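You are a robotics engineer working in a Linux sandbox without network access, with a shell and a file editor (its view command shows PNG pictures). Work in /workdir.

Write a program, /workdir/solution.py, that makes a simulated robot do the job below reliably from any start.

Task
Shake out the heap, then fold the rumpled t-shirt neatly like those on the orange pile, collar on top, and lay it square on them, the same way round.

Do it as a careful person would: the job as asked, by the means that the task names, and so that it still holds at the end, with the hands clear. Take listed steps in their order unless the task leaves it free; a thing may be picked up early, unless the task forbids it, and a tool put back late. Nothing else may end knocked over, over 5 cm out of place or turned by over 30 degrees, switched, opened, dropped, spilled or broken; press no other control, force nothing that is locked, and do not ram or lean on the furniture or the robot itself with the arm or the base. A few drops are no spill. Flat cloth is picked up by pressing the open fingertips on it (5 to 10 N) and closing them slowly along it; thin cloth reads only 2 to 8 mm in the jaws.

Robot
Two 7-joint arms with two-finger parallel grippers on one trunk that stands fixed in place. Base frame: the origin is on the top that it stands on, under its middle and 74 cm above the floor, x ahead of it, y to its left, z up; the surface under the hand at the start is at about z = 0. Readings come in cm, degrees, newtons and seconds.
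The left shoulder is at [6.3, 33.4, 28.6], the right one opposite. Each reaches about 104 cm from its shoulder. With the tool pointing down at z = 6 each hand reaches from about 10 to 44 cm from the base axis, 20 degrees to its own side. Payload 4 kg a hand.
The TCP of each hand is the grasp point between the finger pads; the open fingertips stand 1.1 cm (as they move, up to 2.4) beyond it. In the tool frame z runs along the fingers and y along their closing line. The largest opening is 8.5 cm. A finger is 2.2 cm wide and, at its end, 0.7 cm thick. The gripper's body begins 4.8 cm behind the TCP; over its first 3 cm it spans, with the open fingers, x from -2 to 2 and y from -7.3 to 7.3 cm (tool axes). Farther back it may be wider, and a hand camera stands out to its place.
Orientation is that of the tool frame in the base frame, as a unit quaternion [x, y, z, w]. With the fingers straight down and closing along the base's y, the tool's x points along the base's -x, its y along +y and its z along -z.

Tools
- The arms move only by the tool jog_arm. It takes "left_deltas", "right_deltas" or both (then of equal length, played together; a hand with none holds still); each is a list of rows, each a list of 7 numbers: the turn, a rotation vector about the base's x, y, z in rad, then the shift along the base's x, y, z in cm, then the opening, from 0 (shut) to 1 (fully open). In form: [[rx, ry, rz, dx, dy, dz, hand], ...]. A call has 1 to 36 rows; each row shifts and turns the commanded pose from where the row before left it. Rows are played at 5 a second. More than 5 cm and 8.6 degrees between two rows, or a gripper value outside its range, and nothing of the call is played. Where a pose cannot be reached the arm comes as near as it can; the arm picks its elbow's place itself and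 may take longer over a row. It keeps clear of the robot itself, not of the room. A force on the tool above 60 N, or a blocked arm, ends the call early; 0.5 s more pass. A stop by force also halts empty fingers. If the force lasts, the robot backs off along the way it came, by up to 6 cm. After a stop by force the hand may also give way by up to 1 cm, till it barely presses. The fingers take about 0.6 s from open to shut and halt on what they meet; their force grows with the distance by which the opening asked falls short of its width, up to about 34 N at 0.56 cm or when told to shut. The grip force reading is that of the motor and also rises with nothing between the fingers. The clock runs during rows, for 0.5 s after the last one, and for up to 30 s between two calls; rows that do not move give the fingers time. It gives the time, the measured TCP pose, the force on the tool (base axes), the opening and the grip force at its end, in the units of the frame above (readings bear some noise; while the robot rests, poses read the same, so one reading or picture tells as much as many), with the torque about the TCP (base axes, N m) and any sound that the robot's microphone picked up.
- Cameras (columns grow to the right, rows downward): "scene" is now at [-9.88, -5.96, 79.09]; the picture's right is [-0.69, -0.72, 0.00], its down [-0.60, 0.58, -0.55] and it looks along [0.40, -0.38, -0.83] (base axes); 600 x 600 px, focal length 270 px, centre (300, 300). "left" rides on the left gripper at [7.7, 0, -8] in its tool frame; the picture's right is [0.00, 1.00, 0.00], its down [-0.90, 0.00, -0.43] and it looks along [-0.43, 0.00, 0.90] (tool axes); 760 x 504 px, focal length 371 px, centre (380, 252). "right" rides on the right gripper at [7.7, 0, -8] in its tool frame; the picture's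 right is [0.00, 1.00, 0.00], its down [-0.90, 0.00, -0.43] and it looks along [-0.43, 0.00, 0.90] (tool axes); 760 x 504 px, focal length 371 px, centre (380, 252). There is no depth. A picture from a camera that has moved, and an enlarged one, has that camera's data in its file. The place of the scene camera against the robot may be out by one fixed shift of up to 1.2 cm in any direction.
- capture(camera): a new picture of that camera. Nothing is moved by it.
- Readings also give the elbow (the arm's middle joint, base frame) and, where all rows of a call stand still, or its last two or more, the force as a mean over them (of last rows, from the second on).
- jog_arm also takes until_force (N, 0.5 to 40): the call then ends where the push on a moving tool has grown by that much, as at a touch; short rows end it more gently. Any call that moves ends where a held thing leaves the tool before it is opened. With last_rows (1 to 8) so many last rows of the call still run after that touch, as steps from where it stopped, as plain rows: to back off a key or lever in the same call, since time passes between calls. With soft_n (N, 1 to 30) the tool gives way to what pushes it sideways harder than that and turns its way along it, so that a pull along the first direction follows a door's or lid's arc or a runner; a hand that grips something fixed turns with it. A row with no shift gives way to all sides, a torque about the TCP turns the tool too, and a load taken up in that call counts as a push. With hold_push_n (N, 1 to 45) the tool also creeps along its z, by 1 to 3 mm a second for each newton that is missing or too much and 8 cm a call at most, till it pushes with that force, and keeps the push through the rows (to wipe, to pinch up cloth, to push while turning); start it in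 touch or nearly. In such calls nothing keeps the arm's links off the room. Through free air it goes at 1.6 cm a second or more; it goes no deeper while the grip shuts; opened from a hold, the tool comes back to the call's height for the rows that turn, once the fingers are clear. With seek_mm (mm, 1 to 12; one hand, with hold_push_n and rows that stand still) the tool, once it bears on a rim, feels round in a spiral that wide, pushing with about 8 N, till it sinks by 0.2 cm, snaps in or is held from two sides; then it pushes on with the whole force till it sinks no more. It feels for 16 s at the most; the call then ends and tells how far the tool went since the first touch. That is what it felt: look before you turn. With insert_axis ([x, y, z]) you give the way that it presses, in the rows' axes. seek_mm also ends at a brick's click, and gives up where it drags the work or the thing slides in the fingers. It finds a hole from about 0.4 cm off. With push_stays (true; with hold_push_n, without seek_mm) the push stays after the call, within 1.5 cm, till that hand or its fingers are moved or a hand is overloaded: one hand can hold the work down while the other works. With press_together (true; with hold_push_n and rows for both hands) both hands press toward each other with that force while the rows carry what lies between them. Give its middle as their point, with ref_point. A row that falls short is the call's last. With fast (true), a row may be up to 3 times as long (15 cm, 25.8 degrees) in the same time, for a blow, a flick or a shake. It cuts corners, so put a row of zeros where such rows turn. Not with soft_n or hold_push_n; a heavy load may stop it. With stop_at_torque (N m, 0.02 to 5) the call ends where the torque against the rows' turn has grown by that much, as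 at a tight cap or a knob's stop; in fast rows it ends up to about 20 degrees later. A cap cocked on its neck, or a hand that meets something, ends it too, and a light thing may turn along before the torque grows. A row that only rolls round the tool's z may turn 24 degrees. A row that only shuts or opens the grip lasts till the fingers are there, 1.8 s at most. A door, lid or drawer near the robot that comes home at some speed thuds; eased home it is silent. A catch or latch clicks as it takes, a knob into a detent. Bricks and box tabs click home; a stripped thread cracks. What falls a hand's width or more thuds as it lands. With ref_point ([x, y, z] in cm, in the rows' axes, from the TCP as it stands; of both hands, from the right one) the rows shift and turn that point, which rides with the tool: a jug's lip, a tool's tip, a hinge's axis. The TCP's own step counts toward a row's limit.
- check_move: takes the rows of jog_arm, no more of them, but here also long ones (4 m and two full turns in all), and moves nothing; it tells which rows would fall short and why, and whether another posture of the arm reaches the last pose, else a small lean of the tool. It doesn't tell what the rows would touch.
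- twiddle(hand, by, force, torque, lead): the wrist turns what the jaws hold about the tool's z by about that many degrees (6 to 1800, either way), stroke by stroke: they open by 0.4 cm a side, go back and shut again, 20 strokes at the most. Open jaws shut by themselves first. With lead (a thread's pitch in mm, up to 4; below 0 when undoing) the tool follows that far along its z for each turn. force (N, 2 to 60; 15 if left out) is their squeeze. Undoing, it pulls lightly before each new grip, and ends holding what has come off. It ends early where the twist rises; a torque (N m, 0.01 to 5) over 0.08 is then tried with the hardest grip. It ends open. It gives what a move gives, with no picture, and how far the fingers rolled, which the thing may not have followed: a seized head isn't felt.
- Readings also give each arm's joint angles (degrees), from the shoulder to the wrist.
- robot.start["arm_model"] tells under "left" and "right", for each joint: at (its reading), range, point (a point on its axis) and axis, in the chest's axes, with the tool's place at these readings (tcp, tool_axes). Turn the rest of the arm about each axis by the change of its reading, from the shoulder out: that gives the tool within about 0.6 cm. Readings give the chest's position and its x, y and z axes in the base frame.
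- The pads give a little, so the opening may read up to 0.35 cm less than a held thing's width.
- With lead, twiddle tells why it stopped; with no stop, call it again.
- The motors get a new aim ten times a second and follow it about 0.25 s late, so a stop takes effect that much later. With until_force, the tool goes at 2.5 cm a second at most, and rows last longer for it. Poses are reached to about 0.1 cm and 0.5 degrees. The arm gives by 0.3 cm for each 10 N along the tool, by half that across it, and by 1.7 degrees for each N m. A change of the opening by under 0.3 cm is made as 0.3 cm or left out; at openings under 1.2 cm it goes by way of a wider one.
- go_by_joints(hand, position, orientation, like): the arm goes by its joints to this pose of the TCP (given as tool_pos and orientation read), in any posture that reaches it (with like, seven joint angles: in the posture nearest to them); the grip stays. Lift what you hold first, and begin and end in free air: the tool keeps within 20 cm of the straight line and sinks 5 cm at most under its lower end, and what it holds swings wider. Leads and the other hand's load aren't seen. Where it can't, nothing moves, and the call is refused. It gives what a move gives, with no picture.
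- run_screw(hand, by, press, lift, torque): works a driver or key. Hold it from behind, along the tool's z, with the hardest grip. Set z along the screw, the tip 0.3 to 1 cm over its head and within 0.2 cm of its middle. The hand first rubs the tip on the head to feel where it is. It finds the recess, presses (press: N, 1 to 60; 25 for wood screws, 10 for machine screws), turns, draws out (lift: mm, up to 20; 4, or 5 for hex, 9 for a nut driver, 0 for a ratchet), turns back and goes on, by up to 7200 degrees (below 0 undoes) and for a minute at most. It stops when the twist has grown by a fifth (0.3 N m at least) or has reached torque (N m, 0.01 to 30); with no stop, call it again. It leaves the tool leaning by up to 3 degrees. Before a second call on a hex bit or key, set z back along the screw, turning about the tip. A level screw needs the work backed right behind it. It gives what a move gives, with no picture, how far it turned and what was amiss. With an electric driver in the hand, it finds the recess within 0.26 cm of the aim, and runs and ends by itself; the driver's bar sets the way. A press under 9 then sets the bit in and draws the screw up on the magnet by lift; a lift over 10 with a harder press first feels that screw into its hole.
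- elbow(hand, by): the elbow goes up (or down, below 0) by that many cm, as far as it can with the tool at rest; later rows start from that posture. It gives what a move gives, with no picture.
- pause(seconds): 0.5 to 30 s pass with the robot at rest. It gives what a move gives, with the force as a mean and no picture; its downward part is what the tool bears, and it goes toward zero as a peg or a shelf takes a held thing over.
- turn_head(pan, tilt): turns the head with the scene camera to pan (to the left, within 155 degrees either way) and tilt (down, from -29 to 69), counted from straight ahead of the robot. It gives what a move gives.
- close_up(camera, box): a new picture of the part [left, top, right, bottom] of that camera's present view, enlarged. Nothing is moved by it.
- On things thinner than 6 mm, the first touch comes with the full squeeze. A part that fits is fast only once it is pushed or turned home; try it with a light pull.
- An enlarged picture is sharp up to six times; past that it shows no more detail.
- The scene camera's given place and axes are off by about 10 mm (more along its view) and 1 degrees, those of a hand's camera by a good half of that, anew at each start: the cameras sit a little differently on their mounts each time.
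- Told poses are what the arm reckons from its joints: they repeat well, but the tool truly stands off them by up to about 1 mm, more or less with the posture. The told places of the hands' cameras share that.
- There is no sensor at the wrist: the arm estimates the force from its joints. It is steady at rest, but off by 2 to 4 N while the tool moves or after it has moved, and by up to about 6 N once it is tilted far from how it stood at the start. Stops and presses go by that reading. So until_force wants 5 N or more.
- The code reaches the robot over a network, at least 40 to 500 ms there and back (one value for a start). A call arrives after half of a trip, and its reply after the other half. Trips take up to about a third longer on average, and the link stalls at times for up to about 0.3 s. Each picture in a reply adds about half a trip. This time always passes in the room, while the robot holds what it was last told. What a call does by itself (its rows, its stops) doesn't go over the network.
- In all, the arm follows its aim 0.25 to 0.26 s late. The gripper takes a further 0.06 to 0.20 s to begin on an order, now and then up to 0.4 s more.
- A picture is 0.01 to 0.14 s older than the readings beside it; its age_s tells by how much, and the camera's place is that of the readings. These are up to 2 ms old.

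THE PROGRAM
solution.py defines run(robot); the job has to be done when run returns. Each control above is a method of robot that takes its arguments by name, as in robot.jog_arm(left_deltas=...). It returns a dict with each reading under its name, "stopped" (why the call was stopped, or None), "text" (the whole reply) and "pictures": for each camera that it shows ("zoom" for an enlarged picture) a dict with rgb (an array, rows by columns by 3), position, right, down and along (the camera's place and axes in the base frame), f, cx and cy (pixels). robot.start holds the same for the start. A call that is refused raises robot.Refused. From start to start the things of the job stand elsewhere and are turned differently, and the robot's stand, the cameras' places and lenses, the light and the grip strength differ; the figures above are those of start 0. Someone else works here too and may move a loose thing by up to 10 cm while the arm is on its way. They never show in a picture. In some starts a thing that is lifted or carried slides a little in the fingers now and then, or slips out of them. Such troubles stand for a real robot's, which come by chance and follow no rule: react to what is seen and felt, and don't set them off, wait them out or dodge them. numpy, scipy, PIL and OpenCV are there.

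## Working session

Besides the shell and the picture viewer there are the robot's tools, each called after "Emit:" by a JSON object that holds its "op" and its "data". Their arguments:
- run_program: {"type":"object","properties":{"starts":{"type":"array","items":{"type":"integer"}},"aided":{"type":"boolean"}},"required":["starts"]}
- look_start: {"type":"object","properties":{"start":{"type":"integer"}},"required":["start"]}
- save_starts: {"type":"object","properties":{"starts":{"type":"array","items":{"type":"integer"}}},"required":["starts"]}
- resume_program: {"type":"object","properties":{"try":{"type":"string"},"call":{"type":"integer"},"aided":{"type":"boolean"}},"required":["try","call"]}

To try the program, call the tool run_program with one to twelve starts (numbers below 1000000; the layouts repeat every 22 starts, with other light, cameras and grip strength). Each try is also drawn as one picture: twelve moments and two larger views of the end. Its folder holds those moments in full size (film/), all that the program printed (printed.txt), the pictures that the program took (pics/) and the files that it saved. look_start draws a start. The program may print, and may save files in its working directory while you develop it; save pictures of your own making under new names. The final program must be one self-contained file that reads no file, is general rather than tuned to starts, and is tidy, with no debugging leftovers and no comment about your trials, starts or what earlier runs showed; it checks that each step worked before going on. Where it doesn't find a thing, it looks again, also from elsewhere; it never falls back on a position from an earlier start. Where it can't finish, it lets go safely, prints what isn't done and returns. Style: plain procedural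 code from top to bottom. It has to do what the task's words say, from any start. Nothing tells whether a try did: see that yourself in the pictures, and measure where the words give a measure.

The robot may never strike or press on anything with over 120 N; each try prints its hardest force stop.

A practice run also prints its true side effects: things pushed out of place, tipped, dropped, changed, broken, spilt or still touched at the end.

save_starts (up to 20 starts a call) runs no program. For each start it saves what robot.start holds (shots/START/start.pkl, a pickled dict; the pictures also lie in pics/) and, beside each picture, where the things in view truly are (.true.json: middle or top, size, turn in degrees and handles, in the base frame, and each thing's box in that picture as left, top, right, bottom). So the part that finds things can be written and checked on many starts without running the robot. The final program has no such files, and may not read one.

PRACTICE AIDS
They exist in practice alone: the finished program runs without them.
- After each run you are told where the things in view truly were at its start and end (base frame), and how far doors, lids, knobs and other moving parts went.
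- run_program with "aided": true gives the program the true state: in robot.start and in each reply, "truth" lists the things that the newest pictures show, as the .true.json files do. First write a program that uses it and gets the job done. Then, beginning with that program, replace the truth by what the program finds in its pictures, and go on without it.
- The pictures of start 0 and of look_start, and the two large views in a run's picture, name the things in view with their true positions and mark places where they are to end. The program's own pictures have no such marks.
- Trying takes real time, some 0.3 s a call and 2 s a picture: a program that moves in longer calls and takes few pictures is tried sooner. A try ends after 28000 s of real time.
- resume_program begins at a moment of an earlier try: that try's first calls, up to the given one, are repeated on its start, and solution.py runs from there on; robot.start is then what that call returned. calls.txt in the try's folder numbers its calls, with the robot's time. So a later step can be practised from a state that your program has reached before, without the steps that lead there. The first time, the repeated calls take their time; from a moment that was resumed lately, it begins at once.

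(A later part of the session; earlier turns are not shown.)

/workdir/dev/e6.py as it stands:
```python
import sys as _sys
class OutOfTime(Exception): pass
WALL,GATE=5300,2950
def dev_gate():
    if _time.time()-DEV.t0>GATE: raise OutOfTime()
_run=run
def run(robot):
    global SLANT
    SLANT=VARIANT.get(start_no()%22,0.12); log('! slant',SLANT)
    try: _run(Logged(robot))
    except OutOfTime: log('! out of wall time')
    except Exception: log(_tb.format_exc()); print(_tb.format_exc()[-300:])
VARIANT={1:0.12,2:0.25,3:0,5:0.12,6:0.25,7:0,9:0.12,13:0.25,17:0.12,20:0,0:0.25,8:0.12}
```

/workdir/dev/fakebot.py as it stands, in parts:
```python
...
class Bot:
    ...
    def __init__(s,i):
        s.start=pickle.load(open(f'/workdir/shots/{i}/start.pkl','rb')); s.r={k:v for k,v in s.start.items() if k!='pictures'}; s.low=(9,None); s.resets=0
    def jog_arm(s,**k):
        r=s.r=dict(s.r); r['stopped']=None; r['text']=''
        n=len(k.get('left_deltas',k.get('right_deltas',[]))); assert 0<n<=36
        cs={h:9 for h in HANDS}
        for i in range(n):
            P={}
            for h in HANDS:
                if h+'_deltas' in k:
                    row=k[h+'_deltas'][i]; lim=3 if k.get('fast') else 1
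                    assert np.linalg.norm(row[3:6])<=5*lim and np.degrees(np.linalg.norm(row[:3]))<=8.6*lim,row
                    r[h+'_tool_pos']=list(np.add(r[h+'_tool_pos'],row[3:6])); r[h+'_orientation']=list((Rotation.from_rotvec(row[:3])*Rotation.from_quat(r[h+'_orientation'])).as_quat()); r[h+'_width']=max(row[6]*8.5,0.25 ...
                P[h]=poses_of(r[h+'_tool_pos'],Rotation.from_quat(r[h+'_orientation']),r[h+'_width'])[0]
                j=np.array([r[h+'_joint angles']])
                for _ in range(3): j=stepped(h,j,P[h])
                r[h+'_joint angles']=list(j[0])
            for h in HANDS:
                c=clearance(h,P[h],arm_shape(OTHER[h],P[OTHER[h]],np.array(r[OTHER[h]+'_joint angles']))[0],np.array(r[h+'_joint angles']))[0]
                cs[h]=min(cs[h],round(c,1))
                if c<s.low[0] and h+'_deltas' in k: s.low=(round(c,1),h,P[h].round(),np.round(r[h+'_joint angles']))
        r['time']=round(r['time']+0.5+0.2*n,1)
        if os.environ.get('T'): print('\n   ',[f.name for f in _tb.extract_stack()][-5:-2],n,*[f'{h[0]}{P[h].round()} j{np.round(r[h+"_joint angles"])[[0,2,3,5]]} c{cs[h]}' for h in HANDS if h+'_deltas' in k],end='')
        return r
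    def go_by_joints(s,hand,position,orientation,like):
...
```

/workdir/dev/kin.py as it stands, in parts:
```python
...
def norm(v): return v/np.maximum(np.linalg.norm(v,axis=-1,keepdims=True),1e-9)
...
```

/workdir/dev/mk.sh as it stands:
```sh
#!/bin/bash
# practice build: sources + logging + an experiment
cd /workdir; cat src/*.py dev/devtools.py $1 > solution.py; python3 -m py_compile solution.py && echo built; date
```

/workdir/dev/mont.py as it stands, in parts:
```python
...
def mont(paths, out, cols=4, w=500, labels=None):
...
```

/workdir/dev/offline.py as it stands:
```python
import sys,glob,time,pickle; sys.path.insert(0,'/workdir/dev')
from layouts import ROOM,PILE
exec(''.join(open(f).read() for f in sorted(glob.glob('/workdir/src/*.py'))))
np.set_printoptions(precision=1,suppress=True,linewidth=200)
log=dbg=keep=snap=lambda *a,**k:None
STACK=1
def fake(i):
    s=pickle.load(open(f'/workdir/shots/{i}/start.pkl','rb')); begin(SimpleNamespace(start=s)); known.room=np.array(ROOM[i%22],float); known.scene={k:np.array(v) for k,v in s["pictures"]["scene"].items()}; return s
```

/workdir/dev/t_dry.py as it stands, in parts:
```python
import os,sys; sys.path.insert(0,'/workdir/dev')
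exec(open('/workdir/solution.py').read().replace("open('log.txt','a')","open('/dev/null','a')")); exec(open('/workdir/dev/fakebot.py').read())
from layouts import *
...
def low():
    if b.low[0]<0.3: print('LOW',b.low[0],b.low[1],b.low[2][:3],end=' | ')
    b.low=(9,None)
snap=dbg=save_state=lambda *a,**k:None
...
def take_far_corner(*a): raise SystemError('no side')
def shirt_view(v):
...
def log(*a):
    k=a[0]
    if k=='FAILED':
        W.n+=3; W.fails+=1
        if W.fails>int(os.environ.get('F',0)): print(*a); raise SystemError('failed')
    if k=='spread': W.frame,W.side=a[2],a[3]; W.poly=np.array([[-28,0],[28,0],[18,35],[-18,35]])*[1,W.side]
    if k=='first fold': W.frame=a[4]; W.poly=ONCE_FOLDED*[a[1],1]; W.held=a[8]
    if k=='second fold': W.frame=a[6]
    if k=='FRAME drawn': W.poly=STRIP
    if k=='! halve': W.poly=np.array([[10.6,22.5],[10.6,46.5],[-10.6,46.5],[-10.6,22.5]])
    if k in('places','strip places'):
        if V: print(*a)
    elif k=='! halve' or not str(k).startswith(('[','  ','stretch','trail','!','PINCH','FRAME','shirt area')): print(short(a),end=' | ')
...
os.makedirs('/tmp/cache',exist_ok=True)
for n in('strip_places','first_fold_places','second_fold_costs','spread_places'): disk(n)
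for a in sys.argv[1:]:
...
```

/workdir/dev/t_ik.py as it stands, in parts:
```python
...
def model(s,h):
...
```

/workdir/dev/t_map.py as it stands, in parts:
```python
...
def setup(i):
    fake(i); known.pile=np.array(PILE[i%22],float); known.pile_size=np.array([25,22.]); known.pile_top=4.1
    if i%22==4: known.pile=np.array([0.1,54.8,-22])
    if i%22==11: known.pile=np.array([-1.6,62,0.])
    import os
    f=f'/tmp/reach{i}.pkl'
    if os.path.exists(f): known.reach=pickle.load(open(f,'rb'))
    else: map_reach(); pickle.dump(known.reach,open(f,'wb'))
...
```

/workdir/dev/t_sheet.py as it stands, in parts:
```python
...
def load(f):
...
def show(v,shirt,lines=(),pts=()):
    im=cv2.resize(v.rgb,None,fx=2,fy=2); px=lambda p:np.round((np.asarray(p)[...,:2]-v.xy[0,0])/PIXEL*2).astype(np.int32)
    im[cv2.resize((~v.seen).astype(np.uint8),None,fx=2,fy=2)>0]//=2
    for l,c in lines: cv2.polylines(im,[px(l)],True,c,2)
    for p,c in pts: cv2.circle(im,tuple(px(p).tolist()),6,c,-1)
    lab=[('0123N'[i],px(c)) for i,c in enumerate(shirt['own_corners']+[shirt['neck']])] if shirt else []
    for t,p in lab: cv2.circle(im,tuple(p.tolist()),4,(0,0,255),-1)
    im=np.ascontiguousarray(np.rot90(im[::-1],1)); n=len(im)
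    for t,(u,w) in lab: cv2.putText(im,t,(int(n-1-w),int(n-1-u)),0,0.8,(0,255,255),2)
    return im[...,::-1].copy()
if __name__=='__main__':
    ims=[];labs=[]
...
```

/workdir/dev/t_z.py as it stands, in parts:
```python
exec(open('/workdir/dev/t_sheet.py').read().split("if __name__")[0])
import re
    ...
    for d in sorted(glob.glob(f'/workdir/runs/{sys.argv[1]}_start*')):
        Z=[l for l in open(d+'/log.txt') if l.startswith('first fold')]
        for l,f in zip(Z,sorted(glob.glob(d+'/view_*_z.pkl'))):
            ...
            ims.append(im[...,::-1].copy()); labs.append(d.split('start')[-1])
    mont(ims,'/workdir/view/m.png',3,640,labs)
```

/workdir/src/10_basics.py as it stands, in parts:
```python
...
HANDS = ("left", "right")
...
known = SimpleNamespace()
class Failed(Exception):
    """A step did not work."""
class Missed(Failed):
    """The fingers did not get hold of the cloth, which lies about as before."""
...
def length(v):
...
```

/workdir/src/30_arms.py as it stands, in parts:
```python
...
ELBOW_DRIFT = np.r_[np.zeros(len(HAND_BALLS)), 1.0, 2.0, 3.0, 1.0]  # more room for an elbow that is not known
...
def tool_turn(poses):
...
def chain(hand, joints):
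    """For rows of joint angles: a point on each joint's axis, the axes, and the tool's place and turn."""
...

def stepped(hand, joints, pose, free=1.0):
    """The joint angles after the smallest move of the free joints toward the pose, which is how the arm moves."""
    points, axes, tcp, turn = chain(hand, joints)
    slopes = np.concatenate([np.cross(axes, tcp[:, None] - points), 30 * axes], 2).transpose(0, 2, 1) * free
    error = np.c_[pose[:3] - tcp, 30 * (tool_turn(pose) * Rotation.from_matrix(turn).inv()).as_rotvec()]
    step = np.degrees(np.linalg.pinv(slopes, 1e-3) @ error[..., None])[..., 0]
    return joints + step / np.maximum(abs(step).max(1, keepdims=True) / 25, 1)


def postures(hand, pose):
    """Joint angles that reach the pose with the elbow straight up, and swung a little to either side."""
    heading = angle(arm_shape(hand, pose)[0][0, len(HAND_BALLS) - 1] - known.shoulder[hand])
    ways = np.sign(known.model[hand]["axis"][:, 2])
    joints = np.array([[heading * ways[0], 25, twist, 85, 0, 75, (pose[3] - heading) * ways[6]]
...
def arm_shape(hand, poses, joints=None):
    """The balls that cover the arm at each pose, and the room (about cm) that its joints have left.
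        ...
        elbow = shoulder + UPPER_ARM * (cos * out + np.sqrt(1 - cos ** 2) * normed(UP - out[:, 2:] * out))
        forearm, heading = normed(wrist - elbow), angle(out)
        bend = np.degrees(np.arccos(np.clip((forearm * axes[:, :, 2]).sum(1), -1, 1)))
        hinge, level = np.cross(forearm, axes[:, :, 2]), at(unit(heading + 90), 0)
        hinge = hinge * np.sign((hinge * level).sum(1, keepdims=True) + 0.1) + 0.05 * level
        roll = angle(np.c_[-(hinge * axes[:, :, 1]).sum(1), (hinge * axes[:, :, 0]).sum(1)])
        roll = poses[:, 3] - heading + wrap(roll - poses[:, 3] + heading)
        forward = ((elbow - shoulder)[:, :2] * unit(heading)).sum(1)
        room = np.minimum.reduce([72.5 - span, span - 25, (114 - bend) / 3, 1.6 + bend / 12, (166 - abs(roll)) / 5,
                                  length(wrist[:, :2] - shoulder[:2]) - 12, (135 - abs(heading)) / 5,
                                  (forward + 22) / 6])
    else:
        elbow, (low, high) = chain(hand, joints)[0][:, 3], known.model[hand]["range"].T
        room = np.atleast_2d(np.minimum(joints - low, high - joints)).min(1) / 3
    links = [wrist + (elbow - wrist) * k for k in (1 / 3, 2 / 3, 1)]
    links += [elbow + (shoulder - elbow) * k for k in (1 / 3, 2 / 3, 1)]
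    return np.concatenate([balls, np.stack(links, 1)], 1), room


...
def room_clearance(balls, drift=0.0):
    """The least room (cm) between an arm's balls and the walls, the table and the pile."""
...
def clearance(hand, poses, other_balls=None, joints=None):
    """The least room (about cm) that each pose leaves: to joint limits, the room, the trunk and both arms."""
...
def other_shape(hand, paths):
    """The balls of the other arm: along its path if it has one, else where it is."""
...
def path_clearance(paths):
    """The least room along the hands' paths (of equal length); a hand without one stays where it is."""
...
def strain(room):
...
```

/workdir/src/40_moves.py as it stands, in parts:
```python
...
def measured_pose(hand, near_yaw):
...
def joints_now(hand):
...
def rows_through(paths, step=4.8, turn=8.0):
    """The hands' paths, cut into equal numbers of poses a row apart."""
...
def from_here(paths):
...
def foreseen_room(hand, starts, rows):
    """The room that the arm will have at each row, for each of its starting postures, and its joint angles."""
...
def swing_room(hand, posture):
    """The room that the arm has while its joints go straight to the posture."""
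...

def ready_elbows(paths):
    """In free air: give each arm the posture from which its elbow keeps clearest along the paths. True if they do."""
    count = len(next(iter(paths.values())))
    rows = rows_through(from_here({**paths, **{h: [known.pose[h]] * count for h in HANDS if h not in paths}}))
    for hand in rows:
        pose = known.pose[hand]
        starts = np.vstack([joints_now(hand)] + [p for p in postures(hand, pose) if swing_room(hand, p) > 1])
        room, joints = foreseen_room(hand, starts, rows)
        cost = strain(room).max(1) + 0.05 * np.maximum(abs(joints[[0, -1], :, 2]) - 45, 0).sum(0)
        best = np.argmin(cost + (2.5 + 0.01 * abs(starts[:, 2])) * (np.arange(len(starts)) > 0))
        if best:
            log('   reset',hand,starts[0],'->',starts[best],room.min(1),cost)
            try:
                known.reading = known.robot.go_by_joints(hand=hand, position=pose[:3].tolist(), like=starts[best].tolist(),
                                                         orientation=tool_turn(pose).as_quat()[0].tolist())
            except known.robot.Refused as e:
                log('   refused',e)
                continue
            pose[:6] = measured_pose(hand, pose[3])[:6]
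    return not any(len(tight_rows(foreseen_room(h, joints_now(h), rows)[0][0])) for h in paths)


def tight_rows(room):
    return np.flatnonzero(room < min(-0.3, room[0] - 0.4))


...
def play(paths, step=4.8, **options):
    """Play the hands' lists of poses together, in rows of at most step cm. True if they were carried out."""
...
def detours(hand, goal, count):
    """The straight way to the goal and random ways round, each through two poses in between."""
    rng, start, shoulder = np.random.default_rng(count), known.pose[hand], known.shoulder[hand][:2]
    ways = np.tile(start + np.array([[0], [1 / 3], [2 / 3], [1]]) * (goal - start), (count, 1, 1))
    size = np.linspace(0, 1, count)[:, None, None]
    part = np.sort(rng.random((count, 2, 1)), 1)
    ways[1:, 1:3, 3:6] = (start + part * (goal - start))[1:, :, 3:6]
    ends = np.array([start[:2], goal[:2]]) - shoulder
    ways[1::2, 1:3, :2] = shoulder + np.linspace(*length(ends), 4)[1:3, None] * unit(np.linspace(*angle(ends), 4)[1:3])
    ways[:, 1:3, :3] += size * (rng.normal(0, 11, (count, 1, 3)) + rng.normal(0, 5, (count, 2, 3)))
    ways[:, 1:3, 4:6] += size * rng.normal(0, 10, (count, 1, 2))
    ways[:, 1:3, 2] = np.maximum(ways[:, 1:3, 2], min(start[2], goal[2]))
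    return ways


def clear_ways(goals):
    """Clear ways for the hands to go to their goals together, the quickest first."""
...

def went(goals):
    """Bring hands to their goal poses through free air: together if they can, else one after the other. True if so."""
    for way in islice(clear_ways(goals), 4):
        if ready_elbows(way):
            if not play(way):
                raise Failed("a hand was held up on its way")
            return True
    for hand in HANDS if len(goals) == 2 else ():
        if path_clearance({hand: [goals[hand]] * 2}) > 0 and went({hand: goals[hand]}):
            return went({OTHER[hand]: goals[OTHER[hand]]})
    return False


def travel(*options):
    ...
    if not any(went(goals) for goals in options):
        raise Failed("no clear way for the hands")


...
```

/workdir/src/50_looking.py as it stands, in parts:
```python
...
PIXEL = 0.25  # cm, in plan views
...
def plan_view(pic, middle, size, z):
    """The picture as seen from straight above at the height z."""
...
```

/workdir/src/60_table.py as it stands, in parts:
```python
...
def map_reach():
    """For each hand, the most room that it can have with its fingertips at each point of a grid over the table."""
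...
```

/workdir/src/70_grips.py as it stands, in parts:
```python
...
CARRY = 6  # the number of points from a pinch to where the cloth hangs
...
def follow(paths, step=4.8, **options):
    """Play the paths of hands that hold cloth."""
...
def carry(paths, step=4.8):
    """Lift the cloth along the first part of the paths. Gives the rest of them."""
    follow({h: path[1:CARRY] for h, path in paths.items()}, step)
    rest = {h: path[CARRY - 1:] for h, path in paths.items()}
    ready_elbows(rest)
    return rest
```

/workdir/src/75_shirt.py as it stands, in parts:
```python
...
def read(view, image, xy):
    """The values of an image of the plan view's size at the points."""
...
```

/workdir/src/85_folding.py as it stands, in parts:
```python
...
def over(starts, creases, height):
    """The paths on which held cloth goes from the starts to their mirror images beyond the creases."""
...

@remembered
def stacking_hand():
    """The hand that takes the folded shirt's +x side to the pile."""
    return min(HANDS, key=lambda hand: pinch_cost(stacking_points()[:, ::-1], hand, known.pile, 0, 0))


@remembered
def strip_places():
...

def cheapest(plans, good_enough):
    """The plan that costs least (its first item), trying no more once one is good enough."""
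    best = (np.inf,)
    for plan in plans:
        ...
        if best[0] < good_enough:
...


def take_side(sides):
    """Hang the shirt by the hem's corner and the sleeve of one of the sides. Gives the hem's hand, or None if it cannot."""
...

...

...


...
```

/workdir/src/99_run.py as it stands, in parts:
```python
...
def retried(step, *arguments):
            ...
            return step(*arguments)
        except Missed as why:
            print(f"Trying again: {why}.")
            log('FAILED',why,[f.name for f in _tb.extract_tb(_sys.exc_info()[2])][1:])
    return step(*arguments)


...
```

```bash
cd /workdir; cat > dev/ed.py <<'EOF'
def sub(f,a,b):
    f='/workdir/src/'+[x for x in __import__('os').listdir('/workdir/src') if x.startswith(f)][0] if f[0].isdigit() else f
    s=open(f).read(); assert s.count(a)==1,(f,s.count(a),a); open(f,'w').write(s.replace(a,b))
EOF
python3 - <<'EOF'
exec(open('dev/ed.py').read())
sub('30','''.transpose(0, 2, 1) * free
    error = np.c_[pose[:3] - tcp, 30 * (tool_turn(pose) * Rotation.from_matrix(turn).inv()).as_rotvec()]
    step = np.degrees(np.linalg.pinv(slopes, 1e-3) @ error[..., None])[..., 0]
    return joints + step / np.maximum(abs(step).max(1, keepdims=True) / 25, 1)
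''','''.transpose(0, 2, 1)
    error = np.c_[pose[:3] - tcp, 30 * (tool_turn(pose) * Rotation.from_matrix(turn).inv()).as_rotvec()]
    for _ in range(3):
        step = np.degrees(np.linalg.pinv(slopes * free, 1e-3) @ error[..., None])[..., 0]
        after = joints + step / np.maximum(abs(step).max(1, keepdims=True) / 25, 1)
        if joint_room(hand, after).min() > -1e-6:
            break
        free = free * (joint_room(hand, after) > 0)[:, None]
    return np.clip(after, *known.model[hand]["range"].T)
''')
sub('30','''def stepped(''','''def joint_room(hand, joints):
    low, high = known.model[hand]["range"].T
    return np.minimum(joints - low, high - joints)


def stepped(''')
sub('30','''        elbow, (low, high) = chain(hand, joints)[0][:, 3], known.model[hand]["range"].T
        room = np.atleast_2d(np.minimum(joints - low, high - joints)).min(1) / 3
''','''        points, _, tcp, turn = chain(hand, joints)
        short = length(tcp - poses[:, :3]) + 10 * length((turn - axes).reshape(-1, 9))
        elbow, room = points[:, 3], np.atleast_2d(joint_room(hand, joints)).min(1) / 4 + 1.2
        room = room - 2 * np.maximum(short - 0.5, 0) * (room < 2.5)
''')
sub('70','''    follow({h: path[1:CARRY] for h, path in paths.items()}, step)
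    rest = {h: path[CARRY - 1:] for h, path in paths.items()}
    ready_elbows(rest)
    return rest
''','''    for start, end in ((1, 3), (3, CARRY)):
        follow({h: path[start:end] for h, path in paths.items()}, step)
        ready_elbows({h: path[end - 1:] for h, path in paths.items()})
    return {h: path[CARRY - 1:] for h, path in paths.items()}
''')
sub('dev/fakebot.py',"            for h in HANDS:\n                c=clearance","""                off=np.linalg.norm(chain(h,j)[2][0]-P[h][:3])
                if off>1.5 and h+'_deltas' in k: s.short=max(s.short,round(off,1))
            for h in HANDS:\n                c=clearance""")
sub('dev/fakebot.py',"s.resets=0","s.resets=s.short=0")
sub('dev/t_dry.py',"    b.low=(9,None)","    if b.short: print('SHORT',b.short,end=' | ')\n    b.low=(9,None); b.short=0")
EOF
bash dev/mk.sh dev/e6.py; (python3 dev/t_dry.py 1.0 1.1 2.0 2.1 3.0 5.0 6.0 > /tmp/a.txt 2>&1 &  python3 dev/t_dry.py 0.0 0.1 8.0 8.1 7.0 13.0 17.0 > /tmp/b.txt 2>&1; wait); cat /tmp/a.txt /tmp/b.txt | cut -c1-420
```

```text
built
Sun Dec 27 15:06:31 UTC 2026
1.0: spread 26 | take 10 | Z-1l 89 [ 57.  12. 110.] True | Bl 40/33 [ 58.  29. 130.] | LOW 0.1 right [19. 12. 14.] | ! halve 12 | LOW -8.0 right [ 28. -10.  12.] | stack 40 | Starting over: no clear way for the hands.
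FAILED no clear way for the hands ['fold_and_stack', 'retried', 'stack', 'pinch', 'approach', 'travel']
    EXC SystemError: failed [('<module>', 69), ('run', 1820), ('log', 31)]
cpu 15.5 sim 136.0 resets 2
1.1: spread 26 | take 10 | Z1l 115 [ 51.  31. 130.] True | Bl 29/28 [ 58.  26. 120.] | LOW 0.0 right [24. 13.  4.] | ! halve 19 | stack 33 | DONE cpu 13.2 sim 149.2 resets 2
2.0: spread 21 | take 10 | Z-1l 151 [ 54.  11. 100.] True | Bl 79/72 [ 56.  18. 110.] | Starting over: no clear way for the hands.
FAILED no clear way for the hands ['fold_and_stack', 'retried', 'fold_second_side', 'draw_open_side', 'pinch', 'approach', 'travel']
    EXC SystemError: failed [('<module>', 69), ('run', 1820), ('log', 31)]
cpu 44.5 sim 103.3 resets 3
2.1: spread 21 | take 10 | Z1l 173 [57. 23. 90.] True | Bl 80/76 [ 56.  18. 110.] | ! halve 23 | stack 36 | DONE cpu 18.2 sim 152.4 resets 2
3.0: spread 32 | LOW -1.6 right [ 8.  3. 27.] | take 19 | Z-1l 102 [ 58.  19. 120.] True | Bl 44/35 [ 58.  29. 130.] | ! halve 15 | LOW -9.9 right [ 28. -10.  12.] | stack 34 | Starting over: no clear way for the hands.
FAILED no clear way for the hands ['fold_and_stack', 'retried', 'stack', 'pinch', 'approach', 'travel']
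    EXC SystemError: failed [('<module>', 69), ('run', 1820), ('log', 31)]
cpu 52.8 sim 134.5 resets 3
5.0: spread 20 | take 10 | Z-1l 94 [ 62.  21. 120.] True | Bl 40/36 [ 60.  29. 130.] | ! halve 16 | Starting over: an arm would come too near something.
FAILED an arm would come too near something ['fold_and_stack', 'retried', 'halve', 'release', 'play', 'safe_rows']
    EXC SystemError: failed [('<module>', 69), ('run', 1820), ('log', 31)]
cpu 60.9 sim 127.9 resets 2
6.0: spread 23 | LOW -0.1 right [10.  3. 32.] | take 11 | Z-1l 115 [ 55.  14. 110.] True | Bl 45/39 [ 56.  24. 120.] | Starting over: no clear way for the hands.
FAILED no clear way for the hands ['fold_and_stack', 'retried', 'fold_second_side', 'draw_open_side', 'pinch', 'approach', 'travel']
    EXC SystemError: failed [('<module>', 69), ('run', 1820), ('log', 31)]
cpu 44.8 sim 105.8 resets 4
0.0: spread 30 | take 56 | Z-1r 91 [ 12. -26. 330.] True | Br 31/27 [ 18. -32. 330.] | ! halve 14 | stack 8 | DONE cpu 14.0 sim 154.7 resets 3
0.1: spread 30 | take 56 | Z1r 157 [ 16. -22. 300.] True | Br 62/58 [ 16. -22. 300.] | ! halve 18 | stack 5 | DONE cpu 14.3 sim 152.3 resets 2
8.0: spread 29 | take 34 | Z-1r 143 [ 14. -22. 330.] True | Br 41/38 [ 16. -28. 330.] | ! halve 15 | stack 17 | DONE cpu 45.7 sim 154.2 resets 1
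8.1: spread 29 | take 34 | Z1r 332 [ 18. -26. 300.] True | LOW -1.8 right [ 21. -17.  51.] | Br 54/48 [ 12. -24. 300.] | ! halve 22 | stack 10 | DONE cpu 25.7 sim 157.7 resets 3
7.0: spread 28 | take 16 | Z-1l 184 [ 60.  25. 120.] True | Bl 81/72 [ 62.  33. 130.] | ! halve 22 | stack 44 | DONE cpu 67.6 sim 171.2 resets 9
13.0: spread 24 | LOW 0.2 right [ 8.  5. 34.] | take 15 | Z-1l 137 [ 56.  13. 100.] True | Bl 72/66 [ 58.  24. 110.] | ! halve 47 | stack 27 | DONE cpu 60.0 sim 156.9 resets 4
17.0: spread 24 | LOW 0.2 right [ 8.  5. 34.] | take 11 | Z-1l 108 [ 58.  19. 120.] True | Bl 46/38 [ 58.  24. 120.] | ! halve 26 | stack 45 | DONE cpu 49.2 sim 157.4 resets 4
```

```bash
cd /workdir; python3 - <<'EOF'
exec(open('dev/ed.py').read())
sub('30','1.6 + bend / 12','0.7 + bend / 9')
sub('dev/t_dry.py',"for n in('strip","""_travel=travel
def travel(*o):
    try: _travel(*o)
    except Failed:
        pickle.dump(({k:v for k,v in vars(known).items() if k!='robot'},o),open(f'/tmp/stuck{i}.pkl','wb')); raise
for n in('strip""")
EOF
bash dev/mk.sh dev/e6.py; (T=1 python3 dev/t_dry.py 2.0 > /tmp/a.txt 2>&1 &  T=1 python3 dev/t_dry.py 6.0 > /tmp/b.txt 2>&1; wait); tail -n 7 /tmp/a.txt /tmp/b.txt | cut -c1-260
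cat > dev/t_stuck.py <<'EOF'
exec(open('/workdir/dev/offline.py').read())
d,o=pickle.load(open(sys.argv[1],'rb')); vars(known).update(d)
g=o[0]
for h in HANDS: print(h,known.pose[h].round(),joints_now(h).round(),'->',g.get(h,np.zeros(1)).round())
print('start',path_clearance({h:[known.pose[h]]*2 for h in g}),'goal',path_clearance({h:[g[h]]*2 for h in g}))
for h in g: print(h,'alone',clearance(h,g[h]),'play',arm_shape(h,g[h])[1],'room',room_clearance(arm_shape(h,g[h])[0],ELBOW_DRIFT),'vs present',path_clearance({h:[g[h]]*2}),'ways',len(list(islice(clear_ways({h:g[h]}),5))))
W=list(islice(clear_ways(g),5)); print('ways',len(W))
for w in W:
    rows=rows_through(from_here(w))
    for h in w:
        starts=np.vstack([joints_now(h)]+list(postures(h,known.pose[h]))); print(h,[round(swing_room(h,p),1) for p in starts],foreseen_room(h,starts,rows)[0].min(1))
EOF
python3 dev/t_stuck.py /tmp/stuck2.pkl;  python3 dev/t_stuck.py /tmp/stuck6.pkl
```

```text
built
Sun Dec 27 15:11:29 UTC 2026
==> /tmp/a.txt <==
    ['fold_and_stack', 'fold_first_side', 'follow'] 13 l[  52.    5.    4. -140.   39.  -16.    0.] j[ 24. -18. 127.  41.] c2.7 r[ 18.   7.   4. -20. -10.  17.   0.] j[ 46. -19. 124.  11.] c3.4
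    ['fold_and_stack', 'fold_first_side', 'release'] 5 l[  48.   10.   11. -140.   39.  -16.    4.] j[ 20. -19. 138.  36.] c2.7 r[ 19.   8.  11. -20. -10.  17.   4.] j[ 54.  -9. 118.  27.] c2.7
    ['travel', '<genexpr>', 'went'] 11 l[  38.   21.   36. -100.    0.    0.    4.] j[ 92.  97.  94. -88.] c2.0 r[ 32. -11.  36.  40.  -0.   0.   4.] j[31. -9. 93. 83.] c2.0Bl 79/72 [ 56.  18. 110.] | 
    ['<genexpr>', 'went', 'went'] 14 l[50. 26. 10. 10. -0.  0.  4.] j[ 54.  86. 106. -79.] c0.1Starting over: no clear way for the hands.
FAILED no clear way for the hands ['fold_and_stack', 'retried', 'fold_second_side', 'draw_open_side', 'pinch', 'approach', 'travel', 'travel']
    EXC SystemError: failed [('<module>', 74), ('run', 1820), ('log', 31)]
cpu 15.0 sim 103.7 resets 3

==> /tmp/b.txt <==
    ['retried', 'halve', 'release'] 5 l[ 14.   8.  12. -60. -10.   0.   4.] j[ 98.  44. 133. -44.] c0.6 r[ 22.  -9.  12. -75. -10.  17.   4.] j[ 40.   7. 137.  33.] c2.4
    ['travel', '<genexpr>', 'went'] 12 l[ 38.  49.  37. -92.  -0. -10.   8.] j[  4.  47.  86. -93.] c1.6
    ['travel', '<genexpr>', 'went'] 7 r[ 26.  11.  34. -67.  -0. -10.   8.] j[74. 12. 59. 99.] c3.5stack 47 | 
    ['<genexpr>', 'went', 'went'] 7 r[ 22. -11.  10. -45. -14.  14.   4.] j[ 32.   2. 135.  36.] c3.6Starting over: no clear way for the hands.
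FAILED no clear way for the hands ['fold_and_stack', 'retried', 'stack', 'pinch', 'approach', 'travel', 'travel']
    EXC SystemError: failed [('<module>', 74), ('run', 1820), ('log', 31)]
cpu 18.5 sim 146.6 resets 7
left [50. 26. 10. 10. -0.  0.  4.] [  54.   62.   86.  106.  116.  -79. -142.] -> [50. 26. 10. 10.  0.  0.  4.]
right [ 32. -11.  36.  40.  -0.   0.   4.] [77.  4. 40. 94. -2. 83.  3.] -> [ 16.  29.  11. -20. -28.  10.   4.]
start 4.133868692689731 goal 2.9899702921413187
left alone [5.5] play [5.5] room [8.6] vs present 5.52806075230582 ways 5
right alone [4.3] play [8.1] room [8.4] vs present -8.034578949521364 ways 0
ways 5
left [np.float64(0.1), np.float64(-4.7), np.float64(-2.1), np.float64(-7.7), np.float64(-3.4), np.float64(-11.0)] [-11.4   2.1   3.1   1.1   4.3  -2. ]
right [np.float64(0.1), np.float64(0.1), np.float64(0.0), np.float64(0.1), np.float64(-0.2), np.float64(0.1)] [-11.4 -11.4 -11.6 -11.4 -12.6 -11.4]
left [np.float64(0.1), np.float64(-4.7), np.float64(-2.1), np.float64(-7.7), np.float64(-3.4), np.float64(-11.0)] [-11.4   3.    3.7   2.2   4.3  -1.1]
right [np.float64(0.1), np.float64(0.1), np.float64(0.0), np.float64(0.1), np.float64(-0.2), np.float64(0.1)] [-11.4 -11.7 -12.  -11.4 -12.5 -11.4]
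left [np.float64(0.1), np.float64(-4.7), np.float64(-2.1), np.float64(-7.7), np.float64(-3.4), np.float64(-11.0)] [-12.1   2.3   3.3   1.2   4.3  -1.1]
right [np.float64(0.1), np.float64(0.1), np.float64(0.0), np.float64(0.1), np.float64(-0.2), np.float64(0.1)] [-12.1 -12.1 -12.2 -12.1 -12.8 -12.1]
left [np.float64(0.1), np.float64(-4.7), np.float64(-2.1), np.float64(-7.7), np.float64(-3.4), np.float64(-11.0)] [-10.9   2.9   3.7   2.1   4.3  -1.1]
right [np.float64(0.1), np.float64(0.1), np.float64(0.0), np.float64(0.1), np.float64(-0.2), np.float64(0.1)] [-10.9 -10.9 -11.9 -10.9 -13.5 -10.9]
left [np.float64(0.1), np.float64(-4.7), np.float64(-2.1), np.float64(-7.7), np.float64(-3.4), np.float64(-11.0)] [-10.    1.7   2.8   0.5   4.   -1.9]
right [np.float64(0.1), np.float64(0.1), np.float64(0.0), np.float64(0.1), np.float64(-0.2), np.float64(0.1)] [-10.  -10.3 -12.2 -10.  -13.9 -10. ]
left [ 38.  49.  37. -92.  -0. -10.   8.] [  4.  11.  47.  86. 164. -93. -45.] -> [ 17.   8.  10. -45.  -7.   7.   4.]
right [ 22. -11.  10. -45. -14.  14.   4.] [ 32.  20.   2. 135. -36.  36. -44.] -> [ 22. -11.  10. -45. -14.  14.   4.]
start 3.3320529228255324 goal 3.332052922825511
left alone [5.3] play [5.3] room [14.] vs present 5.053396154001208 ways 5
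right alone [3.3] play [4.6] room [3.3] vs present 3.332052922825511 ways 5
ways 5
left [np.float64(3.8), np.float64(-24.1), np.float64(-23.8), np.float64(-24.4), np.float64(-23.3), np.float64(-24.6)] [-3.9  4.9  5.   4.8  5.   4.7]
right [np.float64(3.6), np.float64(3.6), np.float64(1.6), np.float64(3.5), np.float64(-3.4), np.float64(3.4)] [ 3.6  3.6  1.6  3.5 -3.4  3.4]
left [np.float64(3.8), np.float64(-24.1), np.float64(-23.8), np.float64(-24.4), np.float64(-23.3), np.float64(-24.6)] [-1.3  4.5  4.6  4.4  4.7  4.3]
right [np.float64(3.6), np.float64(3.6), np.float64(1.6), np.float64(3.5), np.float64(-3.4), np.float64(3.4)] [ 2.9  2.9  1.6  2.9 -3.5  2.9]
left [np.float64(3.8), np.float64(-24.1), np.float64(-23.8), np.float64(-24.4), np.float64(-23.3), np.float64(-24.6)] [-8.2  4.2  4.3  4.1  4.3  3.9]
right [np.float64(3.6), np.float64(3.6), np.float64(1.6), np.float64(3.5), np.float64(-3.4), np.float64(3.4)] [ 2.3  2.3  1.4  2.3 -3.6  2.3]
left [np.float64(3.8), np.float64(-24.1), np.float64(-23.8), np.float64(-24.4), np.float64(-23.3), np.float64(-24.6)] [-9.4  5.1  5.1  5.1 -8.1  5.1]
right [np.float64(3.6), np.float64(3.6), np.float64(1.6), np.float64(3.5), np.float64(-3.4), np.float64(3.4)] [ 2.1  2.1  1.6  2.1 -3.5  2.1]
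left [np.float64(3.8), np.float64(-24.1), np.float64(-23.8), np.float64(-24.4), np.float64(-23.3), np.float64(-24.6)] [1.4 5.1 5.1 5.1 5.1 5.1]
right [np.float64(3.6), np.float64(3.6), np.float64(1.6), np.float64(3.5), np.float64(-3.4), np.float64(3.4)] [ 3.6  3.6  1.6  3.5 -3.5  3.3]
```

```bash
cd /workdir; python3 - <<'EOF'
exec(open('dev/ed.py').read())
f='src/40_moves.py'; s=open(f).read()
a=s.index('def ready_elbows'); b=s.index('def tight_rows')
s=s[:a]+'''def plan_postures(paths):
    """(cost, postures) from which the arms keep clearest along the paths, and end with elbows up and wrists not turned over."""
    count = len(next(iter(paths.values())))
    rows = rows_through(from_here({**paths, **{h: [known.pose[h]] * count for h in HANDS if h not in paths}}))
    total, chosen = 0, {}
    for hand in rows:
        starts = np.vstack([joints_now(hand), *other_postures(hand, *(tuple(joints_now(h)) for h in HANDS))])
        room, joints = foreseen_room(hand, starts, rows)
        cost = strain(room[:, 1:]).max(1) + 0.05 * np.maximum(abs(joints[[0, -1], :, 2]) - 45, 0).sum(0)
        cost += 25 * ((joints[-1, :, 5] < 0) & (abs(joints[-1, :, 4]) > 90))
        cost[1:] += 2.5 + 0.01 * abs(starts[1:, 2])
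        total += cost.min()
        if cost.argmin():
            chosen[hand] = starts[cost.argmin()]
    return total, chosen


def ready_elbows(paths):
    """In free air: give each arm its best posture for the paths. True if they keep clear then."""
    for hand, posture in plan_postures(paths)[1].items():
        pose = known.pose[hand]
        log('   reset',hand,joints_now(hand),'->',posture)
        try:
            known.reading = known.robot.go_by_joints(hand=hand, position=pose[:3].tolist(), like=posture.tolist(),
                                                     orientation=tool_turn(pose).as_quat()[0].tolist())
        except known.robot.Refused as e:
            log('   refused',e)
            continue
        pose[:6] = measured_pose(hand, pose[3])[:6]
    rows = rows_through(from_here(paths))
    return not any(len(tight_rows(foreseen_room(h, joints_now(h), rows)[0][0])) for h in paths)


'''+s[b:]
s=s.replace('''def plan_postures(''','''@remembered
def other_postures(hand, *all_joints):
    """The postures into which the arm can swing from these joint angles, with its tool staying about where it is."""
    return [posture for posture in postures(hand, known.pose[hand]) if swing_room(hand, posture) > 1]


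def plan_postures(''')
open(f,'w').write(s)
sub('40','''    for way in islice(clear_ways(goals), 4):
        if ready_elbows(way):
            if not play(way):
                raise Failed("a hand was held up on its way")
            return True
''','''    least = sum(strain(clearance(h, goals[h], other_shape(h, goals)))[0] for h in goals)
    plan = cheapest(((plan_postures(way)[0] + 0.3 * k, way) for k, way in enumerate(islice(clear_ways(goals), 12))), least + 12)
    if plan[0] < np.inf and ready_elbows(plan[1]):
        if not play(plan[1]):
            raise Missed("a hand was held up on its way")
        return True
''')
sub('40','raise Failed("no clear way for the hands")','raise Missed("no clear way for the hands")')
sub('40','size * rng.normal(0, 10, (count, 1, 2))','size * rng.normal(0, 14, (count, 1, 2))')
s=open('src/85_folding.py').read(); a=s.index('def cheapest'); b=s.index('def take_side'); ch=s[a:b]; open('src/85_folding.py','w').write(s[:a]+s[b:])
sub('40','def went(goals):',ch+'def went(goals):')
sub('99','''        except Missed as why:
            print(f"Trying again: {why}.")
''','''        except Missed as why:
            if not all(known.pose[h][6] for h in HANDS):
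                raise
            print(f"Trying again: {why}.")
''')
sub('dev/t_dry.py',"    if k=='FAILED':\n        W.n+=3; W.fails+=1\n        if W.fails>int(os.environ.get('F',0)):","    if k=='FAILED':\n        W.n+=1; W.fails+=1\n        if W.fails>int(os.environ.get('F',1)):")
EOF
rm -rf /tmp/cache; bash dev/mk.sh dev/e6.py; (python3 dev/t_dry.py 1.0 1.1 2.0 2.1 3.0 5.0 6.0 > /tmp/a.txt 2>&1 &  python3 dev/t_dry.py 0.0 0.1 8.0 8.1 7.0 13.0 17.0 > /tmp/b.txt 2>&1; wait); cat /tmp/a.txt /tmp/b.txt | cut -c1-420
```

```text
built
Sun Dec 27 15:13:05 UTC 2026
1.0: spread 26 | take 11 | Z-1l 89 [ 56.  15. 120.] True | Bl 40/34 [ 56.  25. 130.] | ! halve 15 | stack 41 | DONE cpu 58.3 sim 152.0 resets 3
1.1: spread 26 | take 11 | Z1l 115 [ 51.  31. 130.] True | Bl 29/28 [ 58.  26. 120.] | LOW 0.0 right [24. 13.  4.] | ! halve 19 | stack 33 | DONE cpu 16.1 sim 147.2 resets 1
2.0: spread 21 | take 11 | Z-1l 137 [ 54.  11. 100.] True | Bl 65/59 [ 56.  20. 110.] | ! halve 25 | stack 34 | DONE cpu 58.0 sim 153.5 resets 2
2.1: spread 21 | take 11 | Z1l 169 [57. 23. 90.] True | Bl 75/71 [ 56.  20. 110.] | ! halve 25 | stack 34 | DONE cpu 15.6 sim 153.5 resets 2
3.0: spread 33 | LOW -1.6 right [ 8.  3. 27.] | take 19 | Z-1l 104 [ 58.  19. 120.] True | Bl 46/37 [ 56.  29. 130.] | ! halve 12 | stack 36 | DONE cpu 47.6 sim 160.6 resets 6
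5.0: spread 20 | take 11 | Z-1l 86 [ 58.  19. 120.] True | Bl 38/32 [ 58.  22. 120.] | ! halve 17 | stack 33 | DONE cpu 57.6 sim 163.1 resets 5
6.0: spread 24 | LOW -0.1 right [10.  3. 32.] | take 11 | Z-1l 112 [ 55.  14. 110.] True | SHORT 1.8 | Bl 45/39 [ 56.  24. 120.] | ! halve 23 | stack 47 | DONE cpu 68.6 sim 156.3 resets 3
0.0: spread 30 | take 56 | Z-1r 92 [ 12. -26. 330.] True | Br 33/29 [ 18. -32. 330.] | ! halve 14 | stack 11 | DONE cpu 50.8 sim 154.9 resets 3
0.1: spread 30 | take 56 | Z1r 158 [ 16. -22. 300.] True | Br 62/58 [ 16. -22. 300.] | ! halve 18 | stack 5 | DONE cpu 17.6 sim 152.1 resets 2
8.0: spread 30 | take 34 | Z-1r 109 [ 12. -26. 330.] True | Br 32/29 [ 18. -32. 330.] | ! halve 14 | stack 17 | DONE cpu 53.6 sim 154.2 resets 2
8.1: spread 30 | take 34 | Z1r 334 [ 18. -26. 300.] True | LOW -1.8 right [ 21. -17.  51.] | Br 55/49 [ 12. -24. 300.] | ! halve 22 | stack 10 | DONE cpu 20.1 sim 156.7 resets 3
7.0: spread 28 | take 16 | Z-1l 189 [ 60.  25. 120.] True | Bl 85/75 [ 62.  33. 130.] | ! halve 23 | stack 47 | DONE cpu 63.4 sim 171.1 resets 10
13.0: spread 24 | LOW 0.2 right [ 8.  5. 34.] | take 14 | Z-1l 141 [ 56.  13. 100.] True | LOW -0.0 right [19. 12.  4.] | Bl 80/73 [ 60.  22. 110.] | ! halve 23 | stack 29 | DONE cpu 56.6 sim 163.9 resets 7
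17.0: spread 24 | LOW 0.2 right [ 8.  5. 34.] | take 11 | Z-1l 110 [ 56.  17. 120.] True | Bl 42/36 [ 56.  29. 130.] | ! halve 13 | stack 47 | DONE cpu 67.3 sim 156.2 resets 5
```

```bash
cd /workdir; cat dev/t_sheet.py | head -20; cat > /tmp/t.py <<'EOF'
exec(open('/workdir/dev/t_sheet.py').read().split("if __name__")[0])
import re
ims=[];labs=[]
for d in sorted(glob.glob('runs/014_start*')):
    i=int(d.split('start')[-1]); fake(i); L=open(d+'/log.txt').read().split('\n')
    for f in sorted(glob.glob(d+'/view_*_sheet.pkl')):
        n=int(f.split('_')[-2]); held=None
        for l in L:
            m=re.match(r'\[(\d+) jog_arm(\d+).*L\[(.*?)\].* w(0\.\d+) .*R\[(.*?)\].* w(0\.\d+)',l)
            if m and int(m[1])<n: held=np.array([m[3].split()[:2],m[5].split()[:2]],float)
        pic,mid,size,z,shirt,kk=pickle.load(open(f,'rb')); vars(known).update(kk); known.held=held
        view=shirt_view(plan_view(pic,mid,size,z))
        if not hasattr(known,'reach') or known.ri!=i: known.reach=pickle.load(open(f'/tmp/reach{i}.pkl','rb')) if __import__('os').path.exists(f'/tmp/reach{i}.pkl') else (map_reach(),known.reach)[1]; known.ri=i
        got=[]; take_corner=lambda h,v,c: got.append((h,c))
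        take_far_corner(view,'left' if i in(0,8) else 'right')
        im=view.rgb.copy(); px=lambda p: tuple(np.round((np.asarray(p)[:2]-view.xy[0,0])/PIXEL).astype(int).tolist())
        cv2.circle(im,px(got[0][1]),8,(0,255,0),2)
        for p in held: cv2.circle(im,px(p),5,(255,255,255),1)
        for k,c in enumerate(shirt['own_corners']+[shirt['neck']]): cv2.putText(im,'0123N'[k],px(c),0,0.6,(0,255,255),2)
        ims.append(im[...,::-1].copy()); labs.append(f'{i} {n} {got[0][0][0]}')
mont(ims,'view/m.png',8,240,labs)
EOF
python3 /tmp/t.py
```

```text
exec(open('/workdir/dev/offline.py').read())
from mont import mont
def load(f):
    pic,mid,size,z,shirt,k=pickle.load(open(f,'rb')); vars(known).update(k); known.scene=pic; known.chest=np.array([0,0,28.6]); return plan_view(pic,mid,size,z),shirt
def show(v,shirt,lines=(),pts=()):
    im=cv2.resize(v.rgb,None,fx=2,fy=2); px=lambda p:np.round((np.asarray(p)[...,:2]-v.xy[0,0])/PIXEL*2).astype(np.int32)
    im[cv2.resize((~v.seen).astype(np.uint8),None,fx=2,fy=2)>0]//=2
    for l,c in lines: cv2.polylines(im,[px(l)],True,c,2)
    for p,c in pts: cv2.circle(im,tuple(px(p).tolist()),6,c,-1)
    lab=[('0123N'[i],px(c)) for i,c in enumerate(shirt['own_corners']+[shirt['neck']])] if shirt else []
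    for t,p in lab: cv2.circle(im,tuple(p.tolist()),4,(0,0,255),-1)
    im=np.ascontiguousarray(np.rot90(im[::-1],1)); n=len(im)
    for t,(u,w) in lab: cv2.putText(im,t,(int(n-1-w),int(n-1-u)),0,0.8,(0,255,255),2)
    return im[...,::-1].copy()
if __name__=='__main__':
    ims=[];labs=[]
    _fit=fit_sheet
    def fit_sheet(v):
        global F; F=_fit(v); return F
    for f in sys.argv[2:]:
```

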